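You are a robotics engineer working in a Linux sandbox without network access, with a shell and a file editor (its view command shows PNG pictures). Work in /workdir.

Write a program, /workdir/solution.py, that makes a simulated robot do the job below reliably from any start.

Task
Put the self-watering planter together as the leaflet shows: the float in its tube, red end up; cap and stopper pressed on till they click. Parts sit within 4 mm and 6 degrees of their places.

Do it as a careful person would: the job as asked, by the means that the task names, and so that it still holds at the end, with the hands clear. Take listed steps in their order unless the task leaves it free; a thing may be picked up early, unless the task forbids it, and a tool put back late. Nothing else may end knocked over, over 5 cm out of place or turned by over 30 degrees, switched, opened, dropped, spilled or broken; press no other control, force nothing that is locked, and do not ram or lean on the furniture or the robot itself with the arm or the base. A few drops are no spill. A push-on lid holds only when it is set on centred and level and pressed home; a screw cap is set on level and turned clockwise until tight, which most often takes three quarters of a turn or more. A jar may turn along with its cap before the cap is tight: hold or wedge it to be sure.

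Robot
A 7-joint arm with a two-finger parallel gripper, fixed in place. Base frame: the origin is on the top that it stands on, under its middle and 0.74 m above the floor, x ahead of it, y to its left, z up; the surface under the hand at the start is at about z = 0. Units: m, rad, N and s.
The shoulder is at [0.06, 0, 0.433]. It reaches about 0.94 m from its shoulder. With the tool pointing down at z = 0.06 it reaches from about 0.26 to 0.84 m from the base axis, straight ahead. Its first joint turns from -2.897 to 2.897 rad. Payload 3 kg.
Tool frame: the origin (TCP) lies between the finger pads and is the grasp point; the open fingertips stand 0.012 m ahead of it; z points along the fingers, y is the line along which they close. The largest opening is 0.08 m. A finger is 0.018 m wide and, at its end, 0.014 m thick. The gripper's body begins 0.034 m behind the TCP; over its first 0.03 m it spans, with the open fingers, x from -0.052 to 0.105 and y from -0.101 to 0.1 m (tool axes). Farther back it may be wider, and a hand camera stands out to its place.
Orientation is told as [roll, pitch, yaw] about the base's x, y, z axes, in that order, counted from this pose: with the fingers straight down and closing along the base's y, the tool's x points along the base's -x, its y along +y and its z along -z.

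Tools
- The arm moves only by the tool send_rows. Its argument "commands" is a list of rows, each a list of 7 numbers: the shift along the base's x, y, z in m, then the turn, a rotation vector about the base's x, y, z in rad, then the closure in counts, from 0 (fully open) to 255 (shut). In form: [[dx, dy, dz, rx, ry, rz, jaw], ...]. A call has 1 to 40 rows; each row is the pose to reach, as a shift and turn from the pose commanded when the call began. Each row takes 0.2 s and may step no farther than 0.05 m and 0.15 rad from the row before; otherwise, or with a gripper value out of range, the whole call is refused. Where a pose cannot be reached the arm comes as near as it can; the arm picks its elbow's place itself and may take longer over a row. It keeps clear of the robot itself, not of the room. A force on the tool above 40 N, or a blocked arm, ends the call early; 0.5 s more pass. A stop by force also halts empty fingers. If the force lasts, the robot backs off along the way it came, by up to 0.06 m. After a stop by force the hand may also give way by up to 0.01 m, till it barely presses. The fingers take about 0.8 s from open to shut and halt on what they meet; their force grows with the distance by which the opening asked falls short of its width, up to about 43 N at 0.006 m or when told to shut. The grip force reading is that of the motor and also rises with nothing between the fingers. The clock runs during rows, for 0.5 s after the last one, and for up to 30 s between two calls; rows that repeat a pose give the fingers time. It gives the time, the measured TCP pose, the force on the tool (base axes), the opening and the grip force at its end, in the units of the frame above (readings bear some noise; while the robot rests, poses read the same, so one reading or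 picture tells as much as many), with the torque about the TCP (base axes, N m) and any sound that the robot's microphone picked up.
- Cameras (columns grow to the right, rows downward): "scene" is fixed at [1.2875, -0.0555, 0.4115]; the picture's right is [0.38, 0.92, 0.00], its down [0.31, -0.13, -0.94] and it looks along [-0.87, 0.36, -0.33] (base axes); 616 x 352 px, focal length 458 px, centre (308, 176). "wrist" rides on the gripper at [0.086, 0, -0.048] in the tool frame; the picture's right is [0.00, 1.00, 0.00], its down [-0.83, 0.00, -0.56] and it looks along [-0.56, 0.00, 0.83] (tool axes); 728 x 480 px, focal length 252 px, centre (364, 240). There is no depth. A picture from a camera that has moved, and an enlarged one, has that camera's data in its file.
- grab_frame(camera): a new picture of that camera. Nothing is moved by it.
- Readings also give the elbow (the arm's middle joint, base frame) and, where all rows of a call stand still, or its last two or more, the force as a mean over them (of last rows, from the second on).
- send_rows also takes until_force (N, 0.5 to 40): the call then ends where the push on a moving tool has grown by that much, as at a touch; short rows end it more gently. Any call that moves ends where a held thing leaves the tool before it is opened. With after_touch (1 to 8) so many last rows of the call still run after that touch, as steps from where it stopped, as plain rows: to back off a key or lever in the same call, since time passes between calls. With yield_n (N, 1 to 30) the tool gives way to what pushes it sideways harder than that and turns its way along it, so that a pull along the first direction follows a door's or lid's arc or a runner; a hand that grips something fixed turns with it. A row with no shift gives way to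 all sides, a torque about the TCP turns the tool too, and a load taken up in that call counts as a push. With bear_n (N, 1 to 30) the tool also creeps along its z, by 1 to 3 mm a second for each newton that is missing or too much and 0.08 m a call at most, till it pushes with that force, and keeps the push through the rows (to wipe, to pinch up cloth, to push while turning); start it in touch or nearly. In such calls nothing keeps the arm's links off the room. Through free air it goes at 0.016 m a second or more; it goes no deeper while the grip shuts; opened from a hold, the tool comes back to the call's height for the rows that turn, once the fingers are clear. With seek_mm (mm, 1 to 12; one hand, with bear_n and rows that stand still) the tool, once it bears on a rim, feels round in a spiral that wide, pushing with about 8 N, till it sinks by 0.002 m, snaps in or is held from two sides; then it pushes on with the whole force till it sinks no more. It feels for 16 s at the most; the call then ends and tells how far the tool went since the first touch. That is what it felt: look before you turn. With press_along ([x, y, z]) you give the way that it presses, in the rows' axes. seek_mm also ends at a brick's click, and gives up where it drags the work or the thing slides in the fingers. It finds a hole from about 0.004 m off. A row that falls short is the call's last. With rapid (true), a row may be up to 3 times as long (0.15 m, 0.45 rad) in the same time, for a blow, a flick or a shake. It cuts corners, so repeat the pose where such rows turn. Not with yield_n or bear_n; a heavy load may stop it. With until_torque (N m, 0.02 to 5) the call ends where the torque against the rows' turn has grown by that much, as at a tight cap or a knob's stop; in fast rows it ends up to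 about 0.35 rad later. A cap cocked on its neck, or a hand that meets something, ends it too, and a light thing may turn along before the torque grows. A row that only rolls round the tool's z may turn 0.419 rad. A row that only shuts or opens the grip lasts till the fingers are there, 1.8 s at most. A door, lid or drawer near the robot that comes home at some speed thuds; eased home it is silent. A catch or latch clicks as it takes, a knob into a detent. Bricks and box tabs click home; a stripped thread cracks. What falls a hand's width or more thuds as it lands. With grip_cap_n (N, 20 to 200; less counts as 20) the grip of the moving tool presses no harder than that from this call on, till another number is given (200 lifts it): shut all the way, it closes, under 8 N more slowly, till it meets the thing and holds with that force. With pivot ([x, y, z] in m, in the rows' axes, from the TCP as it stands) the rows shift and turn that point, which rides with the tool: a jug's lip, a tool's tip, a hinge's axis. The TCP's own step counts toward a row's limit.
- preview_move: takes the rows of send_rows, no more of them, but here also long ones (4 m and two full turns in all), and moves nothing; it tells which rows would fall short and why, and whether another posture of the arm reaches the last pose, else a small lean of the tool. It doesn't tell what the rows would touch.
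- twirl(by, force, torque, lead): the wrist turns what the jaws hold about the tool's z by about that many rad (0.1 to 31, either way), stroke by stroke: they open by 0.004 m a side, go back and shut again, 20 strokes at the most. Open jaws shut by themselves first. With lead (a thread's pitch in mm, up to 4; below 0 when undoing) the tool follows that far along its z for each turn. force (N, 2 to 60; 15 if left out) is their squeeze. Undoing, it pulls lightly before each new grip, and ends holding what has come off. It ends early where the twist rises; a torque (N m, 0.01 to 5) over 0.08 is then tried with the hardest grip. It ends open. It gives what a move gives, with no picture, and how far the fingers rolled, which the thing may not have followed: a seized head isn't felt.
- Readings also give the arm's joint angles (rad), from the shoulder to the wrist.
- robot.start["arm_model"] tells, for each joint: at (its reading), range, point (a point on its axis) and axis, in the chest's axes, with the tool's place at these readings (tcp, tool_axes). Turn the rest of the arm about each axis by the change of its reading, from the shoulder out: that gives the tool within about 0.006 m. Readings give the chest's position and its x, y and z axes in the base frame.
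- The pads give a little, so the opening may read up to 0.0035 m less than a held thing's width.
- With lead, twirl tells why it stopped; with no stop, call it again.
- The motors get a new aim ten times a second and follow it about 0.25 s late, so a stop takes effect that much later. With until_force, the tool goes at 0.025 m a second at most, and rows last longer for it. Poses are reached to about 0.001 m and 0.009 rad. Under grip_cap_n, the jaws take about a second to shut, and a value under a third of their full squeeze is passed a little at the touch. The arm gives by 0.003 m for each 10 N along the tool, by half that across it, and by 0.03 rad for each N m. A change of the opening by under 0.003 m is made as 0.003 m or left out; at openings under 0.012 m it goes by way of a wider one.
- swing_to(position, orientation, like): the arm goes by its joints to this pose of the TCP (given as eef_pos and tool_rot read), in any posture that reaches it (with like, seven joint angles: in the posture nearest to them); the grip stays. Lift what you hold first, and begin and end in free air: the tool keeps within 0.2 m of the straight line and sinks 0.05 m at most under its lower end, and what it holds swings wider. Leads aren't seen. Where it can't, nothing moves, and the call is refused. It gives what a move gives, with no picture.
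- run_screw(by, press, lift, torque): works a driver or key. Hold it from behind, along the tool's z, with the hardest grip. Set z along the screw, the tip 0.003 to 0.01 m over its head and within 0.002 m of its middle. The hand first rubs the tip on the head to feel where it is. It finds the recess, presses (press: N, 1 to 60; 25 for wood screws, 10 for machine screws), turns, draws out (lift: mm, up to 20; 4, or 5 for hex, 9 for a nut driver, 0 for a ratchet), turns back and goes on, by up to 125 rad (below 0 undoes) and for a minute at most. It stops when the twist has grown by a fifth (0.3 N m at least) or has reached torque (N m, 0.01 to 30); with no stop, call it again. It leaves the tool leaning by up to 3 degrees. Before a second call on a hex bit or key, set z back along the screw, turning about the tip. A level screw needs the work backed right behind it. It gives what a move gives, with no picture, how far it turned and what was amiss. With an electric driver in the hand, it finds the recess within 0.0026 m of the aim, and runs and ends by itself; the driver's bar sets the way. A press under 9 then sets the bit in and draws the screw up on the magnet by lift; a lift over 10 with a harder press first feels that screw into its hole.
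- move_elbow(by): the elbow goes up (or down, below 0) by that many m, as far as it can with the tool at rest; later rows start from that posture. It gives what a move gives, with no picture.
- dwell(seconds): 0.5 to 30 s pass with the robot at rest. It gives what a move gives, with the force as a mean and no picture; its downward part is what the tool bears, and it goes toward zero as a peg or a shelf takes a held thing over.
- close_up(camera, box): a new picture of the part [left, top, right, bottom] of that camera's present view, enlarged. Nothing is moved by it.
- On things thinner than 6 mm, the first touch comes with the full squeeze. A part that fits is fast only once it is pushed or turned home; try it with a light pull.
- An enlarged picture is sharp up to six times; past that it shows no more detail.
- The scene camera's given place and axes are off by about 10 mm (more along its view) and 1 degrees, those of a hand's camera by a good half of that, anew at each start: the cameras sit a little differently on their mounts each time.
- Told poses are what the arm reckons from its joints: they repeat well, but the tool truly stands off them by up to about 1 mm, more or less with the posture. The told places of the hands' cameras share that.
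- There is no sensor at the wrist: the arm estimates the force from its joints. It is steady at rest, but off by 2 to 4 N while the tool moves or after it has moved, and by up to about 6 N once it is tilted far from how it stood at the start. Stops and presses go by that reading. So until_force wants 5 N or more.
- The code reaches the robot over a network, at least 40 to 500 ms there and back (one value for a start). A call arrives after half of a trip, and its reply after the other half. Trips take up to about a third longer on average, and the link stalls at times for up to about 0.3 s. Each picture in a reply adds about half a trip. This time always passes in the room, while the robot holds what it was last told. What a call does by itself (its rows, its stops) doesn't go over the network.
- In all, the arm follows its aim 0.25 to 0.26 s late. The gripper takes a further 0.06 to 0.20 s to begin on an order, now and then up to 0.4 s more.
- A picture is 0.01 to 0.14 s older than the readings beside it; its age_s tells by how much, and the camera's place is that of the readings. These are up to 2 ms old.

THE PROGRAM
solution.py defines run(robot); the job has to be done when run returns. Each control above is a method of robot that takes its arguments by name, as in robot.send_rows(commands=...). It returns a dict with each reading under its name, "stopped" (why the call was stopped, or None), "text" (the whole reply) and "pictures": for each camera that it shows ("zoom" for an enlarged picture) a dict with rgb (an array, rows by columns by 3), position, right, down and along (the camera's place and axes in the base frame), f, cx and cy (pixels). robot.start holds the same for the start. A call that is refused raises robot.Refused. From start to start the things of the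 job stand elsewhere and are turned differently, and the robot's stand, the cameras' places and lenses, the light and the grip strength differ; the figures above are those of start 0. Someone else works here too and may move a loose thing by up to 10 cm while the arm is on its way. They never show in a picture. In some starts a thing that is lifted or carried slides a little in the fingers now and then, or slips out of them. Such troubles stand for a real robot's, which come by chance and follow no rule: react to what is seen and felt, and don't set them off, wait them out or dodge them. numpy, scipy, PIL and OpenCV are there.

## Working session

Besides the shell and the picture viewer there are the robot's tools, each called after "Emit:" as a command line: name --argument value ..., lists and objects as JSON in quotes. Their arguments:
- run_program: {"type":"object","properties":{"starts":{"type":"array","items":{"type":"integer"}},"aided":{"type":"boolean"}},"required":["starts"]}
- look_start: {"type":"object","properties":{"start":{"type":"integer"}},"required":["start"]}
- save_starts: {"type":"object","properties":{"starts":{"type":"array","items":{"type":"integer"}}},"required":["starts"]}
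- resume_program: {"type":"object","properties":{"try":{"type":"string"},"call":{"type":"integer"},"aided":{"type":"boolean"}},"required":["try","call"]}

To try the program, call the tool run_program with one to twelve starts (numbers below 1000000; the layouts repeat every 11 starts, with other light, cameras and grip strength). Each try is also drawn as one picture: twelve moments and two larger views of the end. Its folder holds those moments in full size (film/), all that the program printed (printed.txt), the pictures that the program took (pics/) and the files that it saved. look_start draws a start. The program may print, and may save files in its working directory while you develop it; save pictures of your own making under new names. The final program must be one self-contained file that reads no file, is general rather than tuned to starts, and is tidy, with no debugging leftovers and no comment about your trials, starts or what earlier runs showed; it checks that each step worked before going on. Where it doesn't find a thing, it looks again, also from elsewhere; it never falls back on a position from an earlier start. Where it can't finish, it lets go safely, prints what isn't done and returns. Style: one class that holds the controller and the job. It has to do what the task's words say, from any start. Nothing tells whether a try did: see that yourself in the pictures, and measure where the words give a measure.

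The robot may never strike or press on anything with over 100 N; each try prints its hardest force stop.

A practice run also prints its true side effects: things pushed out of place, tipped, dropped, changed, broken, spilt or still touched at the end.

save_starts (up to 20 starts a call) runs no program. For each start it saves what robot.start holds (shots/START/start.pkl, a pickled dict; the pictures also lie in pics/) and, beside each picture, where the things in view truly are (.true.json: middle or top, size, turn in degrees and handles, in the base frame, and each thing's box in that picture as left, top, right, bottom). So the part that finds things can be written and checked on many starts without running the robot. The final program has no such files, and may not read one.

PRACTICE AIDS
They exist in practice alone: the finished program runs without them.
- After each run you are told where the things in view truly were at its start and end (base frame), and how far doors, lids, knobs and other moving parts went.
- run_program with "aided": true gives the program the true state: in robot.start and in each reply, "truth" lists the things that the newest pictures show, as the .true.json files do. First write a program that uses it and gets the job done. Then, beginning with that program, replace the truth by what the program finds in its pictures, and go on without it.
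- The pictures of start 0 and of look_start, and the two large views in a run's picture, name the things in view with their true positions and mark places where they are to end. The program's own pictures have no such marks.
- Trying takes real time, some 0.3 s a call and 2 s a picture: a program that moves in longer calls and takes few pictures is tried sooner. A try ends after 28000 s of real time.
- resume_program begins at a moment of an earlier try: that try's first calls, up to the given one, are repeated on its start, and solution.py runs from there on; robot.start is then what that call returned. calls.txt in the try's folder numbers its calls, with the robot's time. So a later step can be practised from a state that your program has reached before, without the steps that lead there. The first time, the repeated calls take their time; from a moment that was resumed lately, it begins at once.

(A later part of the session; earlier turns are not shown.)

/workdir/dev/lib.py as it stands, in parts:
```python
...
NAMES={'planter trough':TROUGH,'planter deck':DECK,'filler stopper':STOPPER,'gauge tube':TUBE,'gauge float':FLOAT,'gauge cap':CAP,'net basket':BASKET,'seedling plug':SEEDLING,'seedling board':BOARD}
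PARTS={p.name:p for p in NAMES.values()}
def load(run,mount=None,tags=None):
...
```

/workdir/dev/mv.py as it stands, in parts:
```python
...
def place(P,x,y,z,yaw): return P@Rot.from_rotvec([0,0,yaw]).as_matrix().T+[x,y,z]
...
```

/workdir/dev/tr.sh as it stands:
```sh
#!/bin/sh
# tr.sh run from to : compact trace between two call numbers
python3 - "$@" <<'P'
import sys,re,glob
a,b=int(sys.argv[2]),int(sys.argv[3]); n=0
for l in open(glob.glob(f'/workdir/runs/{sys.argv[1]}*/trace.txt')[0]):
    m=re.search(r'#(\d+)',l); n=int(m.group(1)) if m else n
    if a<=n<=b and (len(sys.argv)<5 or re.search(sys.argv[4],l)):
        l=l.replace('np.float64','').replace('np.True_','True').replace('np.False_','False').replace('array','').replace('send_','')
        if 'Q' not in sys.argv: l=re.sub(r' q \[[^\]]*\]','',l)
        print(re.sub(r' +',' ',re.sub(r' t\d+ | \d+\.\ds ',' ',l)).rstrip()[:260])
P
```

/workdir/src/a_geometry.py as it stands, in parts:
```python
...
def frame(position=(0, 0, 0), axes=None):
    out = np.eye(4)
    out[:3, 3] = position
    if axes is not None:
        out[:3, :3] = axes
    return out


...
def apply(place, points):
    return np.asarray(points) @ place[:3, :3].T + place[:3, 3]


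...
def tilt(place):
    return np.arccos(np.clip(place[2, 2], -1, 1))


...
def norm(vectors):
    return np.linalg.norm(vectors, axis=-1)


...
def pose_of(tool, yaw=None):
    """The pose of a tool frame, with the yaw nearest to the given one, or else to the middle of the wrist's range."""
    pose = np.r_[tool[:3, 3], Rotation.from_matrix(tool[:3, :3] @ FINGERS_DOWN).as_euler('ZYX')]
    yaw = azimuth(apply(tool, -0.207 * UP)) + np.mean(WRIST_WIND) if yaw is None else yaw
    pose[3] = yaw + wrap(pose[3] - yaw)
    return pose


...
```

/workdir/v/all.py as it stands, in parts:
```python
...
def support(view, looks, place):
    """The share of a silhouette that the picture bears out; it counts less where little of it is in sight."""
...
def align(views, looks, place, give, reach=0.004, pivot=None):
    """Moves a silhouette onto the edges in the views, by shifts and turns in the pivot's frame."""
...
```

```bash
cd /workdir; sed -n 640,910p src/d_job.py; cat dev/trace.py
```

```text
        forward = np.cross(tool[:3, 1], place[:3, 2])
        pivot = frame(tool[:3, 3], np.stack([forward, np.cross(place[:3, 2], forward), place[:3, 2]], 1))
        give = (0.002, 0.0005, 0.002, 0, 0.03, 0.03 * bool(kind.symmetry))
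        fits = [align([view], kind, place, give, reach, pivot) for reach in (0.003, 0.012)]
        quality = [support(view, kind, fit) for fit in fits]
        self.grasp = np.linalg.inv(tool) @ fits[int(quality[1] > quality[0] + 0.05)]

    # ------------------------------------------------------------ handling

    def pick(self, item, plans):
        """Takes a thing, or drags it, by the first hold that plans gives for it; returns that hold, or None."""
        doubted = None
        for _ in range(7):
            if item.missing and not self.find(item):
                return None
            hold, planned = next(filter(None, plans(item)), None), item.place
            if hold is None:
                return None
            self.grip(hold.opening)
            if not self.follow(hold.route):
                continue
            found_twice = doubted is not None and norm(doubted[:3, 3] - planned[:3, 3]) < 0.005
            if item not in self.refresh(self.look()) and not found_twice:
                item.missing, doubted = True, planned
                continue
            change = motion(item.part, planned, item.place)
            if hold.target is None:
                change = frame(apply(item.place, hold.spot) - apply(planned, hold.spot))
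            hover, pose, *lift = (pose_of(change @ tool_frame(step), step[3])
                                  for step in (hold.hover, hold.pose, *hold.lift))
            room = self.approaches(pose, self.bodies(hold.opening), self.obstacles(near=pose))[0]
            if norm((pose - hold.pose) * POSE_SCALE) > 0.012 or room < 0.0005 or not self.follow([hover]):
                continue
            if self.descend(pose):
                if hold.target is None:
                    self.drag(item, lift, hold)
                    return hold
                if (found_twice or self.between_fingers(item)) and self.close_on(item, hold, pose):
                    self.move(lift, 0.012)
                    return hold
            item.missing, doubted = True, planned
            self.let_go(hold.opening, hold.way)
        return None

    def drag(self, item, path, hold):
        """Takes a lying thing along with the fingertips, which are in or behind it."""
        self.move(path, 0.005, until_force=10)
        item.place, item.missing = frame((self.pose - hold.lift[-1])[:3] * [1, 1, 0]) @ hold.end, True
        self.let_go(hold.opening, hold.way)

    def descend(self, pose):
        self.creep(pose, 0.004, 7)
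        return norm((self.pose - pose) * POSE_SCALE) < 0.004

    def between_fingers(self, item):
        view = self.look()
        place = align([view], item.looks, item.place, (0.002, 0.002, 0, 0, 0, 0.02 * bool(item.part.symmetry)), 0.003)
        return norm(place[:3, 3] - item.place[:3, 3]) < 0.004 and (
            contrast(view, item.looks, place)[0] > 0.08 or support(view, item.looks, place) > 0.3)

    def close_on(self, item, hold, pose):
        """Shuts the fingers on a thing, near the pose of a hold; False where they didn't get it."""
        self.grip(0)
        if abs(self.reading['finger_gap'] + 0.0015 - hold.width) > 0.005:
            return False
        self.held, self.width = item, hold.width
        self.grasp = frame(local(tool_frame(self.pose), pose[:3]) * [1, 0, 1]) @ hold.grasp
        item.place = tool_frame(pose) @ hold.grasp
        return True

    def twist(self, item, target):
        """Turns a seated thing on the spot, from above, till it stands as the leaflet shows; False where it can't."""
        angle, options = -askew(item.place, target), []
        obstacles = self.obstacles([item], item.place[:3, 3])
        for hold in self.holds(item):
            poses, bodies = spread([hold.pose, hold.pose + [0, 0, 0, angle, 0, 0]], 1, 0.1), self.bodies(hold.width)
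            room = min(clearance(pose, bodies, obstacles, 0.012) for pose in poses)
            if abs(hold.pose[4:]).max() < 0.3 and room > 0.003 and self.strain(poses[-1]) < 1:
                options.append((hold.cost + 0.012 / room, hold, poses[-1]))
        for _, hold, end in sorted(options, key=lambda option: option[0])[:8]:
            route = self.route_to(hold.hover, [hold.pose, end])
            if route:
                self.grip(hold.opening)
                if self.follow(route) and self.descend(hold.pose) and self.close_on(item, hold, hold.pose):
                    self.move([end], until_force=10)
                    item.place = upright(*item.place[:3, 3], heading(item.place) + self.pose[3] - hold.pose[3])
                self.let_go(hold.width + 0.007, hold.way)
                return True
        return False

    def insert(self, target):
        """Lowers the held thing into its seat and lets go of it there; False where it is still in the hand or lost."""
        item, carrier, sought, rounds = self.held, target.carrier, False, [7, len(FEELING_SPOTS)]
        for _ in range(6):
            release = self.bring_over(target)
            if not self.held or not rounds:
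                return False
            if release is None:
                continue
            around = [apply(self.load_place(), corners(item.part.bounds))]
            around += [apply(self.trough.place, corners(TROUGH.bounds))] if carrier else []
            view = self.look(np.vstack(around))
            self.sight_load(view)
            if carrier and not self.sight_planter(view) and not sought:
                sought = True
                self.find_planter()
                continue
            places = [seat_place(target, release.spin + flip) for flip in (0, item.part.symmetry)]
            place = max(places, key=lambda option: np.trace(option @ np.linalg.inv(self.load_place())))
            home = pose_of(place @ np.linalg.inv(self.grasp), self.pose[3])
            if norm((home - release.pose)[3:]) > 0.15:
                continue
            if self.lower(target, home, release.drop, FEELING_SPOTS[:rounds.pop(0) if carrier else 1]):
                item.place = frame((self.pose - home)[:3] * [1, 1, 0]) @ place
                self.let_go(release.opening, release.way)
                return True
            if self.held:
                self.move([np.r_[self.pose[:2], max(self.pose[2], release.hover[2]), self.pose[3:]]], 0.01)
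        return False

    def bring_over(self, target):
        """Carries the held thing to just over its seat; returns the release that it is ready for."""
        releases = self.releases(self.held, self.grasp, self.width, target, self.pose[3])[:8] if self.held else []
        for release in releases:
            route = self.route_to(release.hover, [release.pose])
            if route:
                return release if self.follow(route) else None
        return None

    def lower(self, target, home, drop, spots):
        """Feels for the seat at spots round the aim; True once the load is home, or as near as it is to be let go."""
        self.clicked = False
        for spot in spots:
            aim = shifted(home, spot)
            above = shifted(aim, (target.depth + 0.004) * UP)
            level = max(self.pose[2], above[2])
            way = [np.r_[self.pose[:2], level, self.pose[3:]], np.r_[above[:2], level, above[3:]], above]
            if not self.move(way, 0.01, until_force=15):
                return False
            self.creep(shifted(aim, (drop or -0.003) * UP), 0.0025, 6)
            short = self.pose[2] - home[2] - drop
            if not self.held or short < (0.003 if target.carrier and not target.clicks else 0.005):
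                return bool(self.held) and (not target.clicks or self.press(home[2]))
        return False

    def press(self, level):
        """Pushes the load down ever harder till it clicks, then takes the force off."""
        for force in (12, 20, 30):
            if self.held and not self.clicked:
                self.move([np.r_[self.pose[:2], level - 0.002 - 0.0004 * force, self.pose[3:]]], 0.001, until_force=force)
                if self.reading['wrist_force'][2] > 5:
                    self.send([shifted(self.pose, 0.0003 * self.reading['wrist_force'][2] * UP)])
        return bool(self.held) and self.clicked

    def let_go(self, opening, way):
        self.held = None
        self.grip(opening)
        self.move([shifted(self.pose, way * back) for back in (0.02, 0.065)], 0.012)

    def put_aside(self):
        """Frees the hand: on the bare table if it can, else by lowering its load till it touches."""
        item = self.held
        for target in self.free_seats(item) if item else ():
            if self.held and self.insert(target):
                item.missing = True
        if self.held:
            self.move([shifted(self.pose, -apply(self.load_place(), item.part.skin)[:, 2].min() * UP)], 0.005, until_force=6)
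        if self.held:
            item.place, item.missing = self.load_place(), True
            self.let_go(self.width + 0.018, UP)

    def inspect(self, item, target):
        """Whether a thing is in its seat, as seen from where the hand is, or else from above."""
        looks, place = item.part.seated, seat_place(target)
        for attempt in range(3):
            if attempt and not self.hover_over(apply(place, item.part.bounds[0].sum(0) * UP), 0.17,
                                               self.pose[3] + np.pi / 2 * (attempt - 1), 0.4 / attempt):
                continue
            view = self.look()
            spins = np.arange(12) * np.pi / 12 if item.part is SEEDLING else [0]
            start = max((item.place @ upright(0, 0, 0, spin) for spin in spins),
                        key=lambda spun: contrast(view, looks, spun)[0])
            fit = align([view], looks, start, (0.002, 0.002, 0.0005, 0, 0, 0.1 * bool(looks.symmetry)), 0.003)
            if support(view, looks, fit) > 0.35 and norm(fit[:3, 3] - place[:3, 3]) < 0.005:
                item.place = right_way([view], looks, fit) if looks.symmetry else item.place
                return item is not self.deck or abs(askew(item.place, target)) < 1
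        if self.find(item) and norm(item.place[:3, 3] - place[:3, 3]) > 0.005:
            return False
        item.place, item.missing = place, False
        return True

    def make_room(self, item):
        """Puts aside a thing that keeps the hand from this one, or else pushes it into the open; False where it can't."""
        if item.missing:
            return False
        for other in self.hindrances(item):
            if self.pick(other, lambda it: self.plans(it, None)):
                self.put_aside()
                return True
        return bool(self.pick(item, lambda it: [self.plan_shove(it)]))

    def build_in(self, target):
        """One step of the leaflet: returns the thing that sits in the seat after it, or None."""
        loose = [other for other in self.things if other.part is target.part and not other.carrier]
        item, failed, misses = None, [], 0
        for _ in range(14):
            item = item or min(loose, key=lambda other: (failed.count(other), other.missing or norm(other.place[:2, 3])))
            hold = self.pick(item, lambda it: self.plans(it, target))
            if hold is None:
                if all(other in [*failed, item] for other in loose) and not self.make_room(item) and item in failed:
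                    break
                failed, item = [*failed, item], None
                continue
            if self.held and self.insert(hold.target):
                item.missing = hold.target is not target
                if not item.missing and self.inspect(item, target) and self.straighten(item, target):
                    item.carrier = target.carrier
                    return item
            misses += bool(self.held)
            self.put_aside()
            if misses == 4:
                break
            if hold.target is target:
                self.find_planter()
        return None

    def straighten(self, item, target):
        """Gives a seated seedling the turn that the leaflet shows; False where it is out of its seat after that."""
        for _ in range(3):
            if item.part is not SEEDLING or abs(askew(item.place, target)) < 0.07 or not self.twist(item, target):
                break
            if not self.inspect(item, target):
                return False
        return True

    def assemble(self):
        """Takes the steps of the leaflet in their order, as far as they work; returns those that are left undone."""
        steps = [seat(DECK, self.trough, (0, 0, 0.058), 0.012),
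                 seat(STOPPER, self.deck, (0, 0, 0.015), 0.009, clicks=True),
                 seat(TUBE, self.deck, (GAUGE_HOLE, 0, -0.0485), 0.0535),
                 seat(FLOAT, self.tube, (0, 0, 0.004), 0.1, (0.027, 0.045)),
                 seat(CAP, self.tube, (0, 0, 0.094), 0.01, clicks=True),
                 *(seat(BASKET, self.deck, (x, 0, -0.03), 0.035, (0, 0.003)) for x in BASKET_HOLES)]
        while steps:
            item = self.build_in(steps[0])
            if item is None:
                break
            if abs(askew(item.place, steps.pop(0))) > 0.1:
                print(f'Not done: a {item.part.name} is in its place, but is turned askew.')
            if item.part is BASKET:
                item.place = self.deck.place @ frame(local(self.deck.place, item.place[:3, 3]))
                steps.append(seat(SEEDLING, item, (0, 0, 0.004), 0.042, (0, 0.0045)))
        return steps

    def run(self):
        self.survey()
        if self.trough.missing or not self.find_planter():
            print('Not done: the trough was not found, so nothing is assembled.')
            return
        if not self.board.missing and local(self.trough.place, self.board.place[:3, 3])[0] < 0:
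            self.trough.place = self.trough.place @ upright(0, 0, 0, np.pi)
        for step in self.assemble()[:1]:
            print(f'Not done: the {step.part.name} is not in its place, nor is what follows it in the leaflet.')
        self.hover_over(self.trough.place[:3, 3], 0.36)


def run(robot):
    PlanterAssembler(robot).run()


# ---- development only
import pickle, time
_LOG=[]; _T={'truth':[]}
_N={'planter trough':'trough','planter deck':'deck','filler stopper':'stopper','gauge tube':'tube','gauge float':'float','gauge cap':'cap','net basket':'basket','seedling plug':'seedling','seedling board':'board'}
np.set_printoptions(precision=3,suppress=True,linewidth=200)
_F=open('trace.txt','w')
def _p(*a): print(*a,file=_F,flush=True)
def _err(item,place=None):
    place=item.place if place is None else place
    if place is None: return 'None'
    c=apply(place,item.part.middle if item.part is not BOARD else [0,0,.018]); L=[t for t in _T['truth'] if _N.get(t['name'])==item.part.name]
    if not L: return '%s@%s'%(item.part.name,c)
    t=min(L,key=lambda t:norm(c-t['centre']))
    return '%s@%s err%s'%(item.part.name,c,((c-t['centre'])*1e3).round(1))+(' dyaw%.1f'%np.degrees(wrap(heading(place)-np.radians(t['yaw']),item.part.symmetry)) if item.part.symmetry else '')+' tilt%.1f/%s'%(np.degrees(tilt(place)),t['tilt'])
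class _Proxy:
    def __init__(s,r): s._r=r; s.start=r.start; s.Refused=r.Refused; s.n=0
    def __getattr__(s,name):
        def f(**k):
            s.n+=1
            A=_T.get('A'); D=_T.get('drop')
            if name=='send_rows' and D and A.held and _T.get('carry') and A.held.part.name in D and D[A.held.part.name]:
                rows=[list(x) for x in k['commands']]; f=D[A.held.part.name].pop(0)
                if f>=0:
                    i=min(len(rows)-1,int(f if f>=1 else f*len(rows))); j=255*(1-(A.width+0.012)/0.08)
                    rows=rows[:i+1]+[x[:6]+[j] for x in (rows[i+1:]+[rows[-1]]*5)[:4]]
                    s._r.send_rows(commands=rows[-40:] if len(rows)<=40 else rows[:40]); k=dict(commands=[[0]*6+[255]]); _p('DROP',A.held.part.name,i)
            try: r=getattr(s._r,name)(**k)
            except s._r.Refused as e: _p('   #%d REFUSED'%s.n,name,str(e)[:200]); raise
            if r.get('truth') and r.get('pictures'): _T['truth']=r['truth']
            A=_T.get('A')
            if name=='preview_move':
                if r.get('would fall short'): _p('   #%d preview %d rows:'%(s.n,len(k['commands'])),str(r['would fall short'])[:130])
            elif name in('grab_frame','close_up'):
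                _LOG.append(dict(tag='c%d'%s.n,pics={k:dict(p,rgb=cv2.imencode('.jpg',p['rgb'],[1,97])[1].tobytes()) for k,p in r['pictures'].items()},gains=A.gains,pos=A.reading['eef_pos'],rot=A.reading['tool_rot'],gap=A.reading['finger_gap'],truth=_T['truth'],mount=A.mount,grasp=A.grasp,held=A.held and A.held.part.name,places=[(t.part.name,t.place) for t in A.things]))
            else:
                _p('   #%d t%.0f %s'%(s.n,r['time'],name[:5]),np.array(r['eef_pos']),np.array(r['tool_rot'][::-1]).round(2),'gap',r['finger_gap'],'F',r['wrist_force'],'q',np.array(r['joint angles']).round(1),k.get('until_force',''),r.get('heard') or '',(r['stopped'] or '').replace('the force on the tool changed by as much as was asked','touch').split(';')[0][11:120],(r['text'][:300] if 'seek_mm' in k else ''))
            return r
        return f
def _wrap(name,show):
    f=getattr(PlanterAssembler,name)
    def g(self,*a,**k):
        t0=time.process_time(); r=f(self,*a,**k)
        _p(name,'#%d'%self.robot.n,'%.1fs'%(time.process_time()-t0),show(self,r,*a)); return r
    setattr(PlanterAssembler,name,g)
_wrap('study',lambda s,r,*a:(s.mount[:3,3]*1e3).round(1).tolist()+[t.part.name for t in s.things if t.missing])
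_wrap('survey',lambda s,r:'\n   '+'\n   '.join(_err(t) for t in s.things))
_wrap('plan',lambda s,r,i,t,h:(i.part.name,r and (r.pose,round(r.opening,3),r.way,round(r.cost,2))))
_wrap('plan_tow',lambda s,r,h:r and (r.pose,len(r.lift),r.lift[-1],r.spot))
_wrap('drag',lambda s,r,i,*a:_err(i))
_wrap('plan_shove',lambda s,r,h:r and (r.pose,r.lift[-1]))
_wrap('refresh',lambda s,r,v:[t.part.name for t in s.things if t in r])
_wrap('find',lambda s,r,i:(r,_err(i)))
_wrap('pick',lambda s,r,i,t:(bool(r),i.part.name,'drag' if r and not r.target else 'aside' if r and not r.target.carrier else ''))
_wrap('find_planter',lambda s,r:(r,_err(s.trough)))
_wrap('between_fingers',lambda s,r,i:(r,_err(i)))
_wrap('sight_load',lambda s,r,v:(_err(s.held,tool_frame(s.pose)@s.grasp),round(support(v,s.held.part,tool_frame(s.pose)@s.grasp),2)))
_wrap('sight_planter',lambda s,r,v:(r,_err(s.deck if s.deck.carrier else s.trough)))
_wrap('insert',lambda s,r,t:(r,t.part.name))
_wrap('lower',lambda s,r,t,h,d,sp:(r,t.part.name,((s.pose-h)[:3]*1e3).round(1),round(d*1e3),h[3:].round(2)))
_wrap('inspect',lambda s,r,i,t:(r,_err(i),(local(t.carrier.place@t.offset,i.place[:3,3])*1e3).round(1)))
for _n in globals().get('_MORE',()): _wrap(_n,lambda s,r,*a:str(r)[:60])
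_send=PlanterAssembler.send
def _send2(s,poses,**o):
    r=_send(s,poses,**o)
    if not s.reading['stopped']: _p('      off',((s.pose-poses[-1])*1e3).round(1).tolist())
    return r
PlanterAssembler.send=_send2
_bring=PlanterAssembler.bring_over
def _bring2(s,t):
    _T['carry']=bool(t.carrier)
    try: return _bring(s,t)
    finally: _T['carry']=False
PlanterAssembler.bring_over=_bring2
_locate=locate
def locate(views,looks,hints):
    r=_locate(views,looks,hints); _p('locate',len(views),len(hints),round(r[0],2),apply(r[1],looks.middle),round(np.degrees(tilt(r[1])))); return r
_wrap('twist',lambda s,r,i,t:(r,_err(i)))
_PARTS={p.name:p for p in (TROUGH,BOARD,DECK,STOPPER,TUBE,FLOAT,CAP,BASKET,SEEDLING)}
_build=PlanterAssembler.build_in; _T['done']=[]; _T['skip']=[]
def _build2(s,target):
    if _T['skip']:
        i=_T['skip'].pop(0); _T['done'].append(i)
        if i<0: r=thing(-1,target.part); r.place=seat_place(target); return r
        return s.things[i]
    ids=[id(t) for t in s.things]
    looks=[t.looks is not t.part for t in s.things]
    st={k:v for k,v in vars(s).items() if k not in('robot','things','trough','deck','stopper','cap','float','board','tube','held')}
    pickle.dump(dict(st=st,things=[(t.place,t.carrier and ids.index(id(t.carrier)),t.missing) for t in s.things],done=_T['done'],pics=_T['pics']),open('state_%d.pkl'%s.robot.n,'wb'))
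    _p('STEP #%d'%s.robot.n,target.part.name)
    r=_build(s,target) if target.carrier.carrier or target.carrier is s.trough else None
    if not r and _T['drop'] and target.part is not DECK:
        print('FAIL',target.part.name); r=thing(-1,target.part); r.place=seat_place(target); _T['done'].append(-1); return r
    if r: _T['done'].append(ids.index(id(r)))
    return r
PlanterAssembler.build_in=_build2
def run(robot):
    P=_Proxy(robot); S=None
    rng=np.random.default_rng(int(robot.start['pictures']['wrist']['rgb'].sum()) if 'pictures' in robot.start and robot.start['pictures'] else 0)
    R=lambda:float(rng.integers(1,5)) if rng.random()<0.7 else float(rng.uniform(0.2,0.9))
    _T['drop']=eval(open('/workdir/dev/drops.txt').read(),dict(R=R))
    if robot.start['time']>1:
        path=open('/workdir/dev/resume.txt').read().strip(); S=pickle.load(open(path,'rb')); P.n=int(path.split('_')[-1][:-4])
        P.start=dict(robot.start,pictures=S['pics'])
    _T['pics']={'wrist':P.start['pictures']['wrist']}
    A=_T['A']=PlanterAssembler(P)
    if S:
        vars(A).update(S['st']); _T['skip']=list(S['done'])
        for t,(p,c,m) in zip(A.things,S['things']): t.place,t.carrier,t.missing=p,None if c is None else A.things[c],m
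        A.survey=lambda:vars(A).pop('survey'); A.find_planter=lambda:bool(vars(A).pop('find_planter'))
    try: A.run()
    finally: pickle.dump(_LOG,open('log.pkl','wb'))
```

```bash
cd /workdir; cat dev/off.py; cat dev/t24.py; cat dev/ed.py; cat dev/show.py; cat dev/s.sh; ls runs | tr '\n' ' '; grep -h "^sight_load" runs/02[5-9]*/trace.txt runs/030*/trace.txt | cut -c1-140 | wc -l
```

```text
import sys; sys.path.insert(0,'/workdir/dev')
from lib import *
class Fake:
    class Refused(Exception): pass
    def preview_move(s,**k): return {}
def state(run,n):
    S=pickle.load(open(glob.glob(f'/workdir/runs/{run}*/state_{n}.pkl')[0],'rb'))
    R=Fake(); R.start=dict(S['st']['reading'],pictures=S['pics']); A=PlanterAssembler(R); vars(A).update(S['st'])
    for t,(p,c,m) in zip(A.things,S['things']): t.place,t.carrier,t.missing=p,None if c is None else A.things[c],m
    return A
from off import *
G=TUBE.astray[0]
for run,n,sets,c in (('029_start6',92,(('c110','c113','c116'),('c129','c132','c135')),[0.373,0.287,0]),('027_start8',145,(('c168','c186','c231'),('c192','c198','c201'),('c222','c186','c210')),[0.28,0.385,0])):
  A=state(run,n)
  for tags in sets:
    V=load(run,tags=tags); vs=[V[t] for t in tags]
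    H=[e for rests in (standing(TUBE),*fallen(TUBE)) for e in A.candidates(vs[0],A.tube,G,rests,np.array(c),0.05) if e[0]>0.25]
    H.sort(key=lambda e:-e[0]); 
    for q,p in H[:5]:
        f=align(vs,G,p,(0.005,0.005,0,0,0,0.1),0.006); g=align(vs,G,f,(0.004,0.004,0.004,.1,.1,.1),0.003)
        print('  ',*[(apply(x,TUBE.middle),x[:3,2].round(2),round(np.mean([support(v,G,x) for v in vs]),2),round(np.mean([contrast(v,G,x)[0] for v in vs]),2)) for x in (f,g)])
    q,p=locate(vs,G,[h[1] for h in H]); print(round(q,2),apply(p,TUBE.middle),p[:3,2])
def sub(p,a,b,n=1):
    s=open(p).read(); assert s.count(a)>=1,(p,a); open(p,'w').write(s.replace(a,b) if n==0 else s.replace(a,b,n))
def between(p,a,b,new):
    s=open(p).read(); i=s.index(a); j=s.index(b,i); open(p,'w').write(s[:i]+new+s[j:])
A,B,C,D=('/workdir/src/a_geometry.py','/workdir/src/b_parts.py','/workdir/src/c_vision.py','/workdir/src/d_job.py'); T='/workdir/dev/trace.py'
exec(open('/workdir/dev/lib.py').read())
# show.py run cols scale call...   (outlines as believed before the picture)
run,cols,scale=sys.argv[1],int(sys.argv[2]),float(sys.argv[3]); tags=['c'+t for t in sys.argv[4:]]
V=load(run,tags=tags); ims=[]
for t in tags:
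    v=V[t]; e=v.e
    items=[(PARTS[n],p) for n,p in e['places'] if p is not None and n!='board' and local(v.eye,p[:3,3])[2]>0.03]
    if e['held']: items.append((PARTS[e['held']],v.tool@e['grasp']))
    im=draw(v,[] if os.environ.get('RAW') else items); cv2.putText(im,t,(5,25),0,0.8,(255,0,0),2); ims.append(im)
sheet(ims,cols,scale)
#!/bin/sh
for r in "$@"; do for d in /workdir/runs/$r*; do n=$(basename $d); echo "== $n"; /workdir/dev/tr.sh $n 0 9999 "^(STEP|DROP|locate|twist|lower|find |find_pl.*False|put|pick.*(aside|False)|between.*False|sight_pl.*False|inspect.*(seedl|False)|plan.*None)|block|limit|left the|REFUS" | sed -E "s/@\[[^]]*\]//; s/tilt0.0\/0//; s/^STEP (#[0-9]+) (.*)/\n\1\2:/; s/^lower #[0-9]+ \((True|False), '[a-z]+', \((\[[^]]*\])\).*/\1\2/; s/^ *(#[0-9]+) .*left the tool.*/\1 LEFT/; s/^(inspect.*), \(\[.*/\1/" | tr -d "'(),"| cut -c1-140 | tr '\n' ' ' | sed -E 's/ +/ /g; s/True//g; s/ #[0-9]+ ([a-z]+) None/ NONE/g; s/(plan NONE )+/noplan /g; s/ locate [0-9] [0-9]+/ L/g'; echo; cat $d/printed.txt; done; done
002_start0 003_start0 004_start0 005_start10 006_start10 007_start8 008_start1 009_start1 010_start0 010_start8 011_start3 011_start4 011_start7 012_start0 013_start0 014_start0 014_start4 014_start7 015_start1 015_start4 015_start7 016_start4 017_start1 017_start4 018_start10 018_start2 018_start3 018_start5 018_start6 018_start9 019_start8 020_start2 020_start7 020_start8 021_start8 022_start8 023_start8 024_start8 025_start8 026_start8 027_start8 028_start8 029_start0 029_start10 029_start6 030_start0 030_start10 030_start6 127
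```

```bash
cd /workdir; cat dev/lib.py; cat > dev/t30.py <<'E'
from off import *
rows=[]
for d in sorted(glob.glob('/workdir/runs/0*')):
    run=os.path.basename(d)
    if run<'014' or not os.path.exists(d+'/log.pkl'): continue
    L=pickle.load(open(d+'/log.pkl','rb'))
    tags=[e['tag'] for e in L if e.get('held') and 'zoom' in e['pics']]
    if not tags: continue
    V=load(run,tags=tags)
    for t in tags:
        v=V[t]; e=v.e; kind=PARTS[e['held']]; place=v.tool@e['grasp']; tool=v.tool
        T=[x for x in e['truth'] if NAMES.get(x['name'])==kind.name]
        if not T: continue
        c=apply(place,kind.middle); tr=min(T,key=lambda x:norm(c-x['centre']))
        if norm(c-tr['centre'])>0.03: continue
        forward=np.cross(tool[:3,1],place[:3,2])
        pivot=frame(tool[:3,3],np.stack([forward,np.cross(place[:3,2],forward),place[:3,2]],1))
        give=(0.002,0.0005,0.002,0,0.03,0.03*bool(kind.symmetry))
        fits=[place]+[align([v],kind,place,give,r,pivot) for r in (0.003,0.012)]
        lean=pose_of(tool)[4]
        print(run,t,kind.name,'lean%.2f'%lean,' | '.join('e%.1f t%.1f s%.2f'%(norm(apply(f,kind.middle)-tr['centre'])*1e3,np.degrees(tilt(f)),support(v,kind,f)) for f in fits),'T',tr['tilt'],flush=True)
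E
cd dev; time python3 t30.py > /tmp/t30.txt; sort -k3,3 -s /tmp/t30.txt | cut -c1-130
```

```text
import pickle,glob,sys,time,os,json
src=''.join(open(f).read() for f in sorted(glob.glob('/workdir/src/*.py')))
exec(compile(src,'/workdir/v/all.py','exec'),globals()); open('/workdir/v/all.py','w').write(src)
np.set_printoptions(precision=3,suppress=True,linewidth=170)
NAMES={'planter trough':TROUGH,'planter deck':DECK,'filler stopper':STOPPER,'gauge tube':TUBE,'gauge float':FLOAT,'gauge cap':CAP,'net basket':BASKET,'seedling plug':SEEDLING,'seedling board':BOARD}
PARTS={p.name:p for p in NAMES.values()}
def load(run,mount=None,tags=None):
    L=pickle.load(open(glob.glob(f'/workdir/runs/{run}*/log.pkl')[0],'rb')); out={}; gains=None
    for e in L:
        p=e['pics'].get('zoom') or e['pics'].get('wrist')
        if p is None or 'scene' in e['pics']: continue
        if gains is None and 'gains' not in e: gains=colour_cast(p['rgb'])
        if tags and e['tag'] not in tags: continue
        if isinstance(p['rgb'],bytes): p['rgb']=cv2.imdecode(np.frombuffer(p['rgb'],'u1'),1)
        T=frame(e['pos'],Rotation.from_euler('xyz',e['rot']).as_matrix()@FINGERS_DOWN)
        v=screened(make_view(p,e.get('gains',gains),e['mount'] if mount is None else mount),[(T,finger_boxes(e['gap'])),(np.eye(4),[MOUNTING_PLATE,POLE])]); v.truth=e['truth']; v.tool=T; v.gap=e['gap']; v.e=e
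        tag=e['tag']
        while tag in out: tag+="'"
        out[tag]=v
    return out
def true_places(v,part):
    return [upright(t['centre'][0],t['centre'][1],t['foot_top_z'][0],np.radians(t['yaw'])) for t in v.truth if NAMES.get(t['name']) is part]
def draw(v,items,im=None):
    im=np.ascontiguousarray(np.clip(v.rgb,0,255).astype('u1')) if im is None else im
    for part,place in items:
        for u in project(v,outline(v,part,place).points): cv2.circle(im,tuple(np.round(u*16).astype(int).tolist()),int(10*v.grain),(255,0,255),-1,cv2.LINE_AA,4)
    return im
def fit(i,w=728,h=480):
    s=min(w/i.shape[1],h/i.shape[0]); i=cv2.resize(i,None,fx=s,fy=s,interpolation=cv2.INTER_AREA)[:h,:w]; o=np.zeros((h,w,3),'u1'); o[:i.shape[0],:i.shape[1]]=i; return o
def sheet(ims,cols,scale=1,out='/workdir/v/a.png'):
    ims=[fit(i,int(728*scale),int(480*scale)) for i in ims]
    while len(ims)%cols: ims.append(ims[0]*0)
    cv2.imwrite(out,np.vstack([np.hstack(ims[i:i+cols]) for i in range(0,len(ims),cols)])[:,:,::-1])
real	0m10.134s
user	0m8.899s
sys	0m0.656s
```

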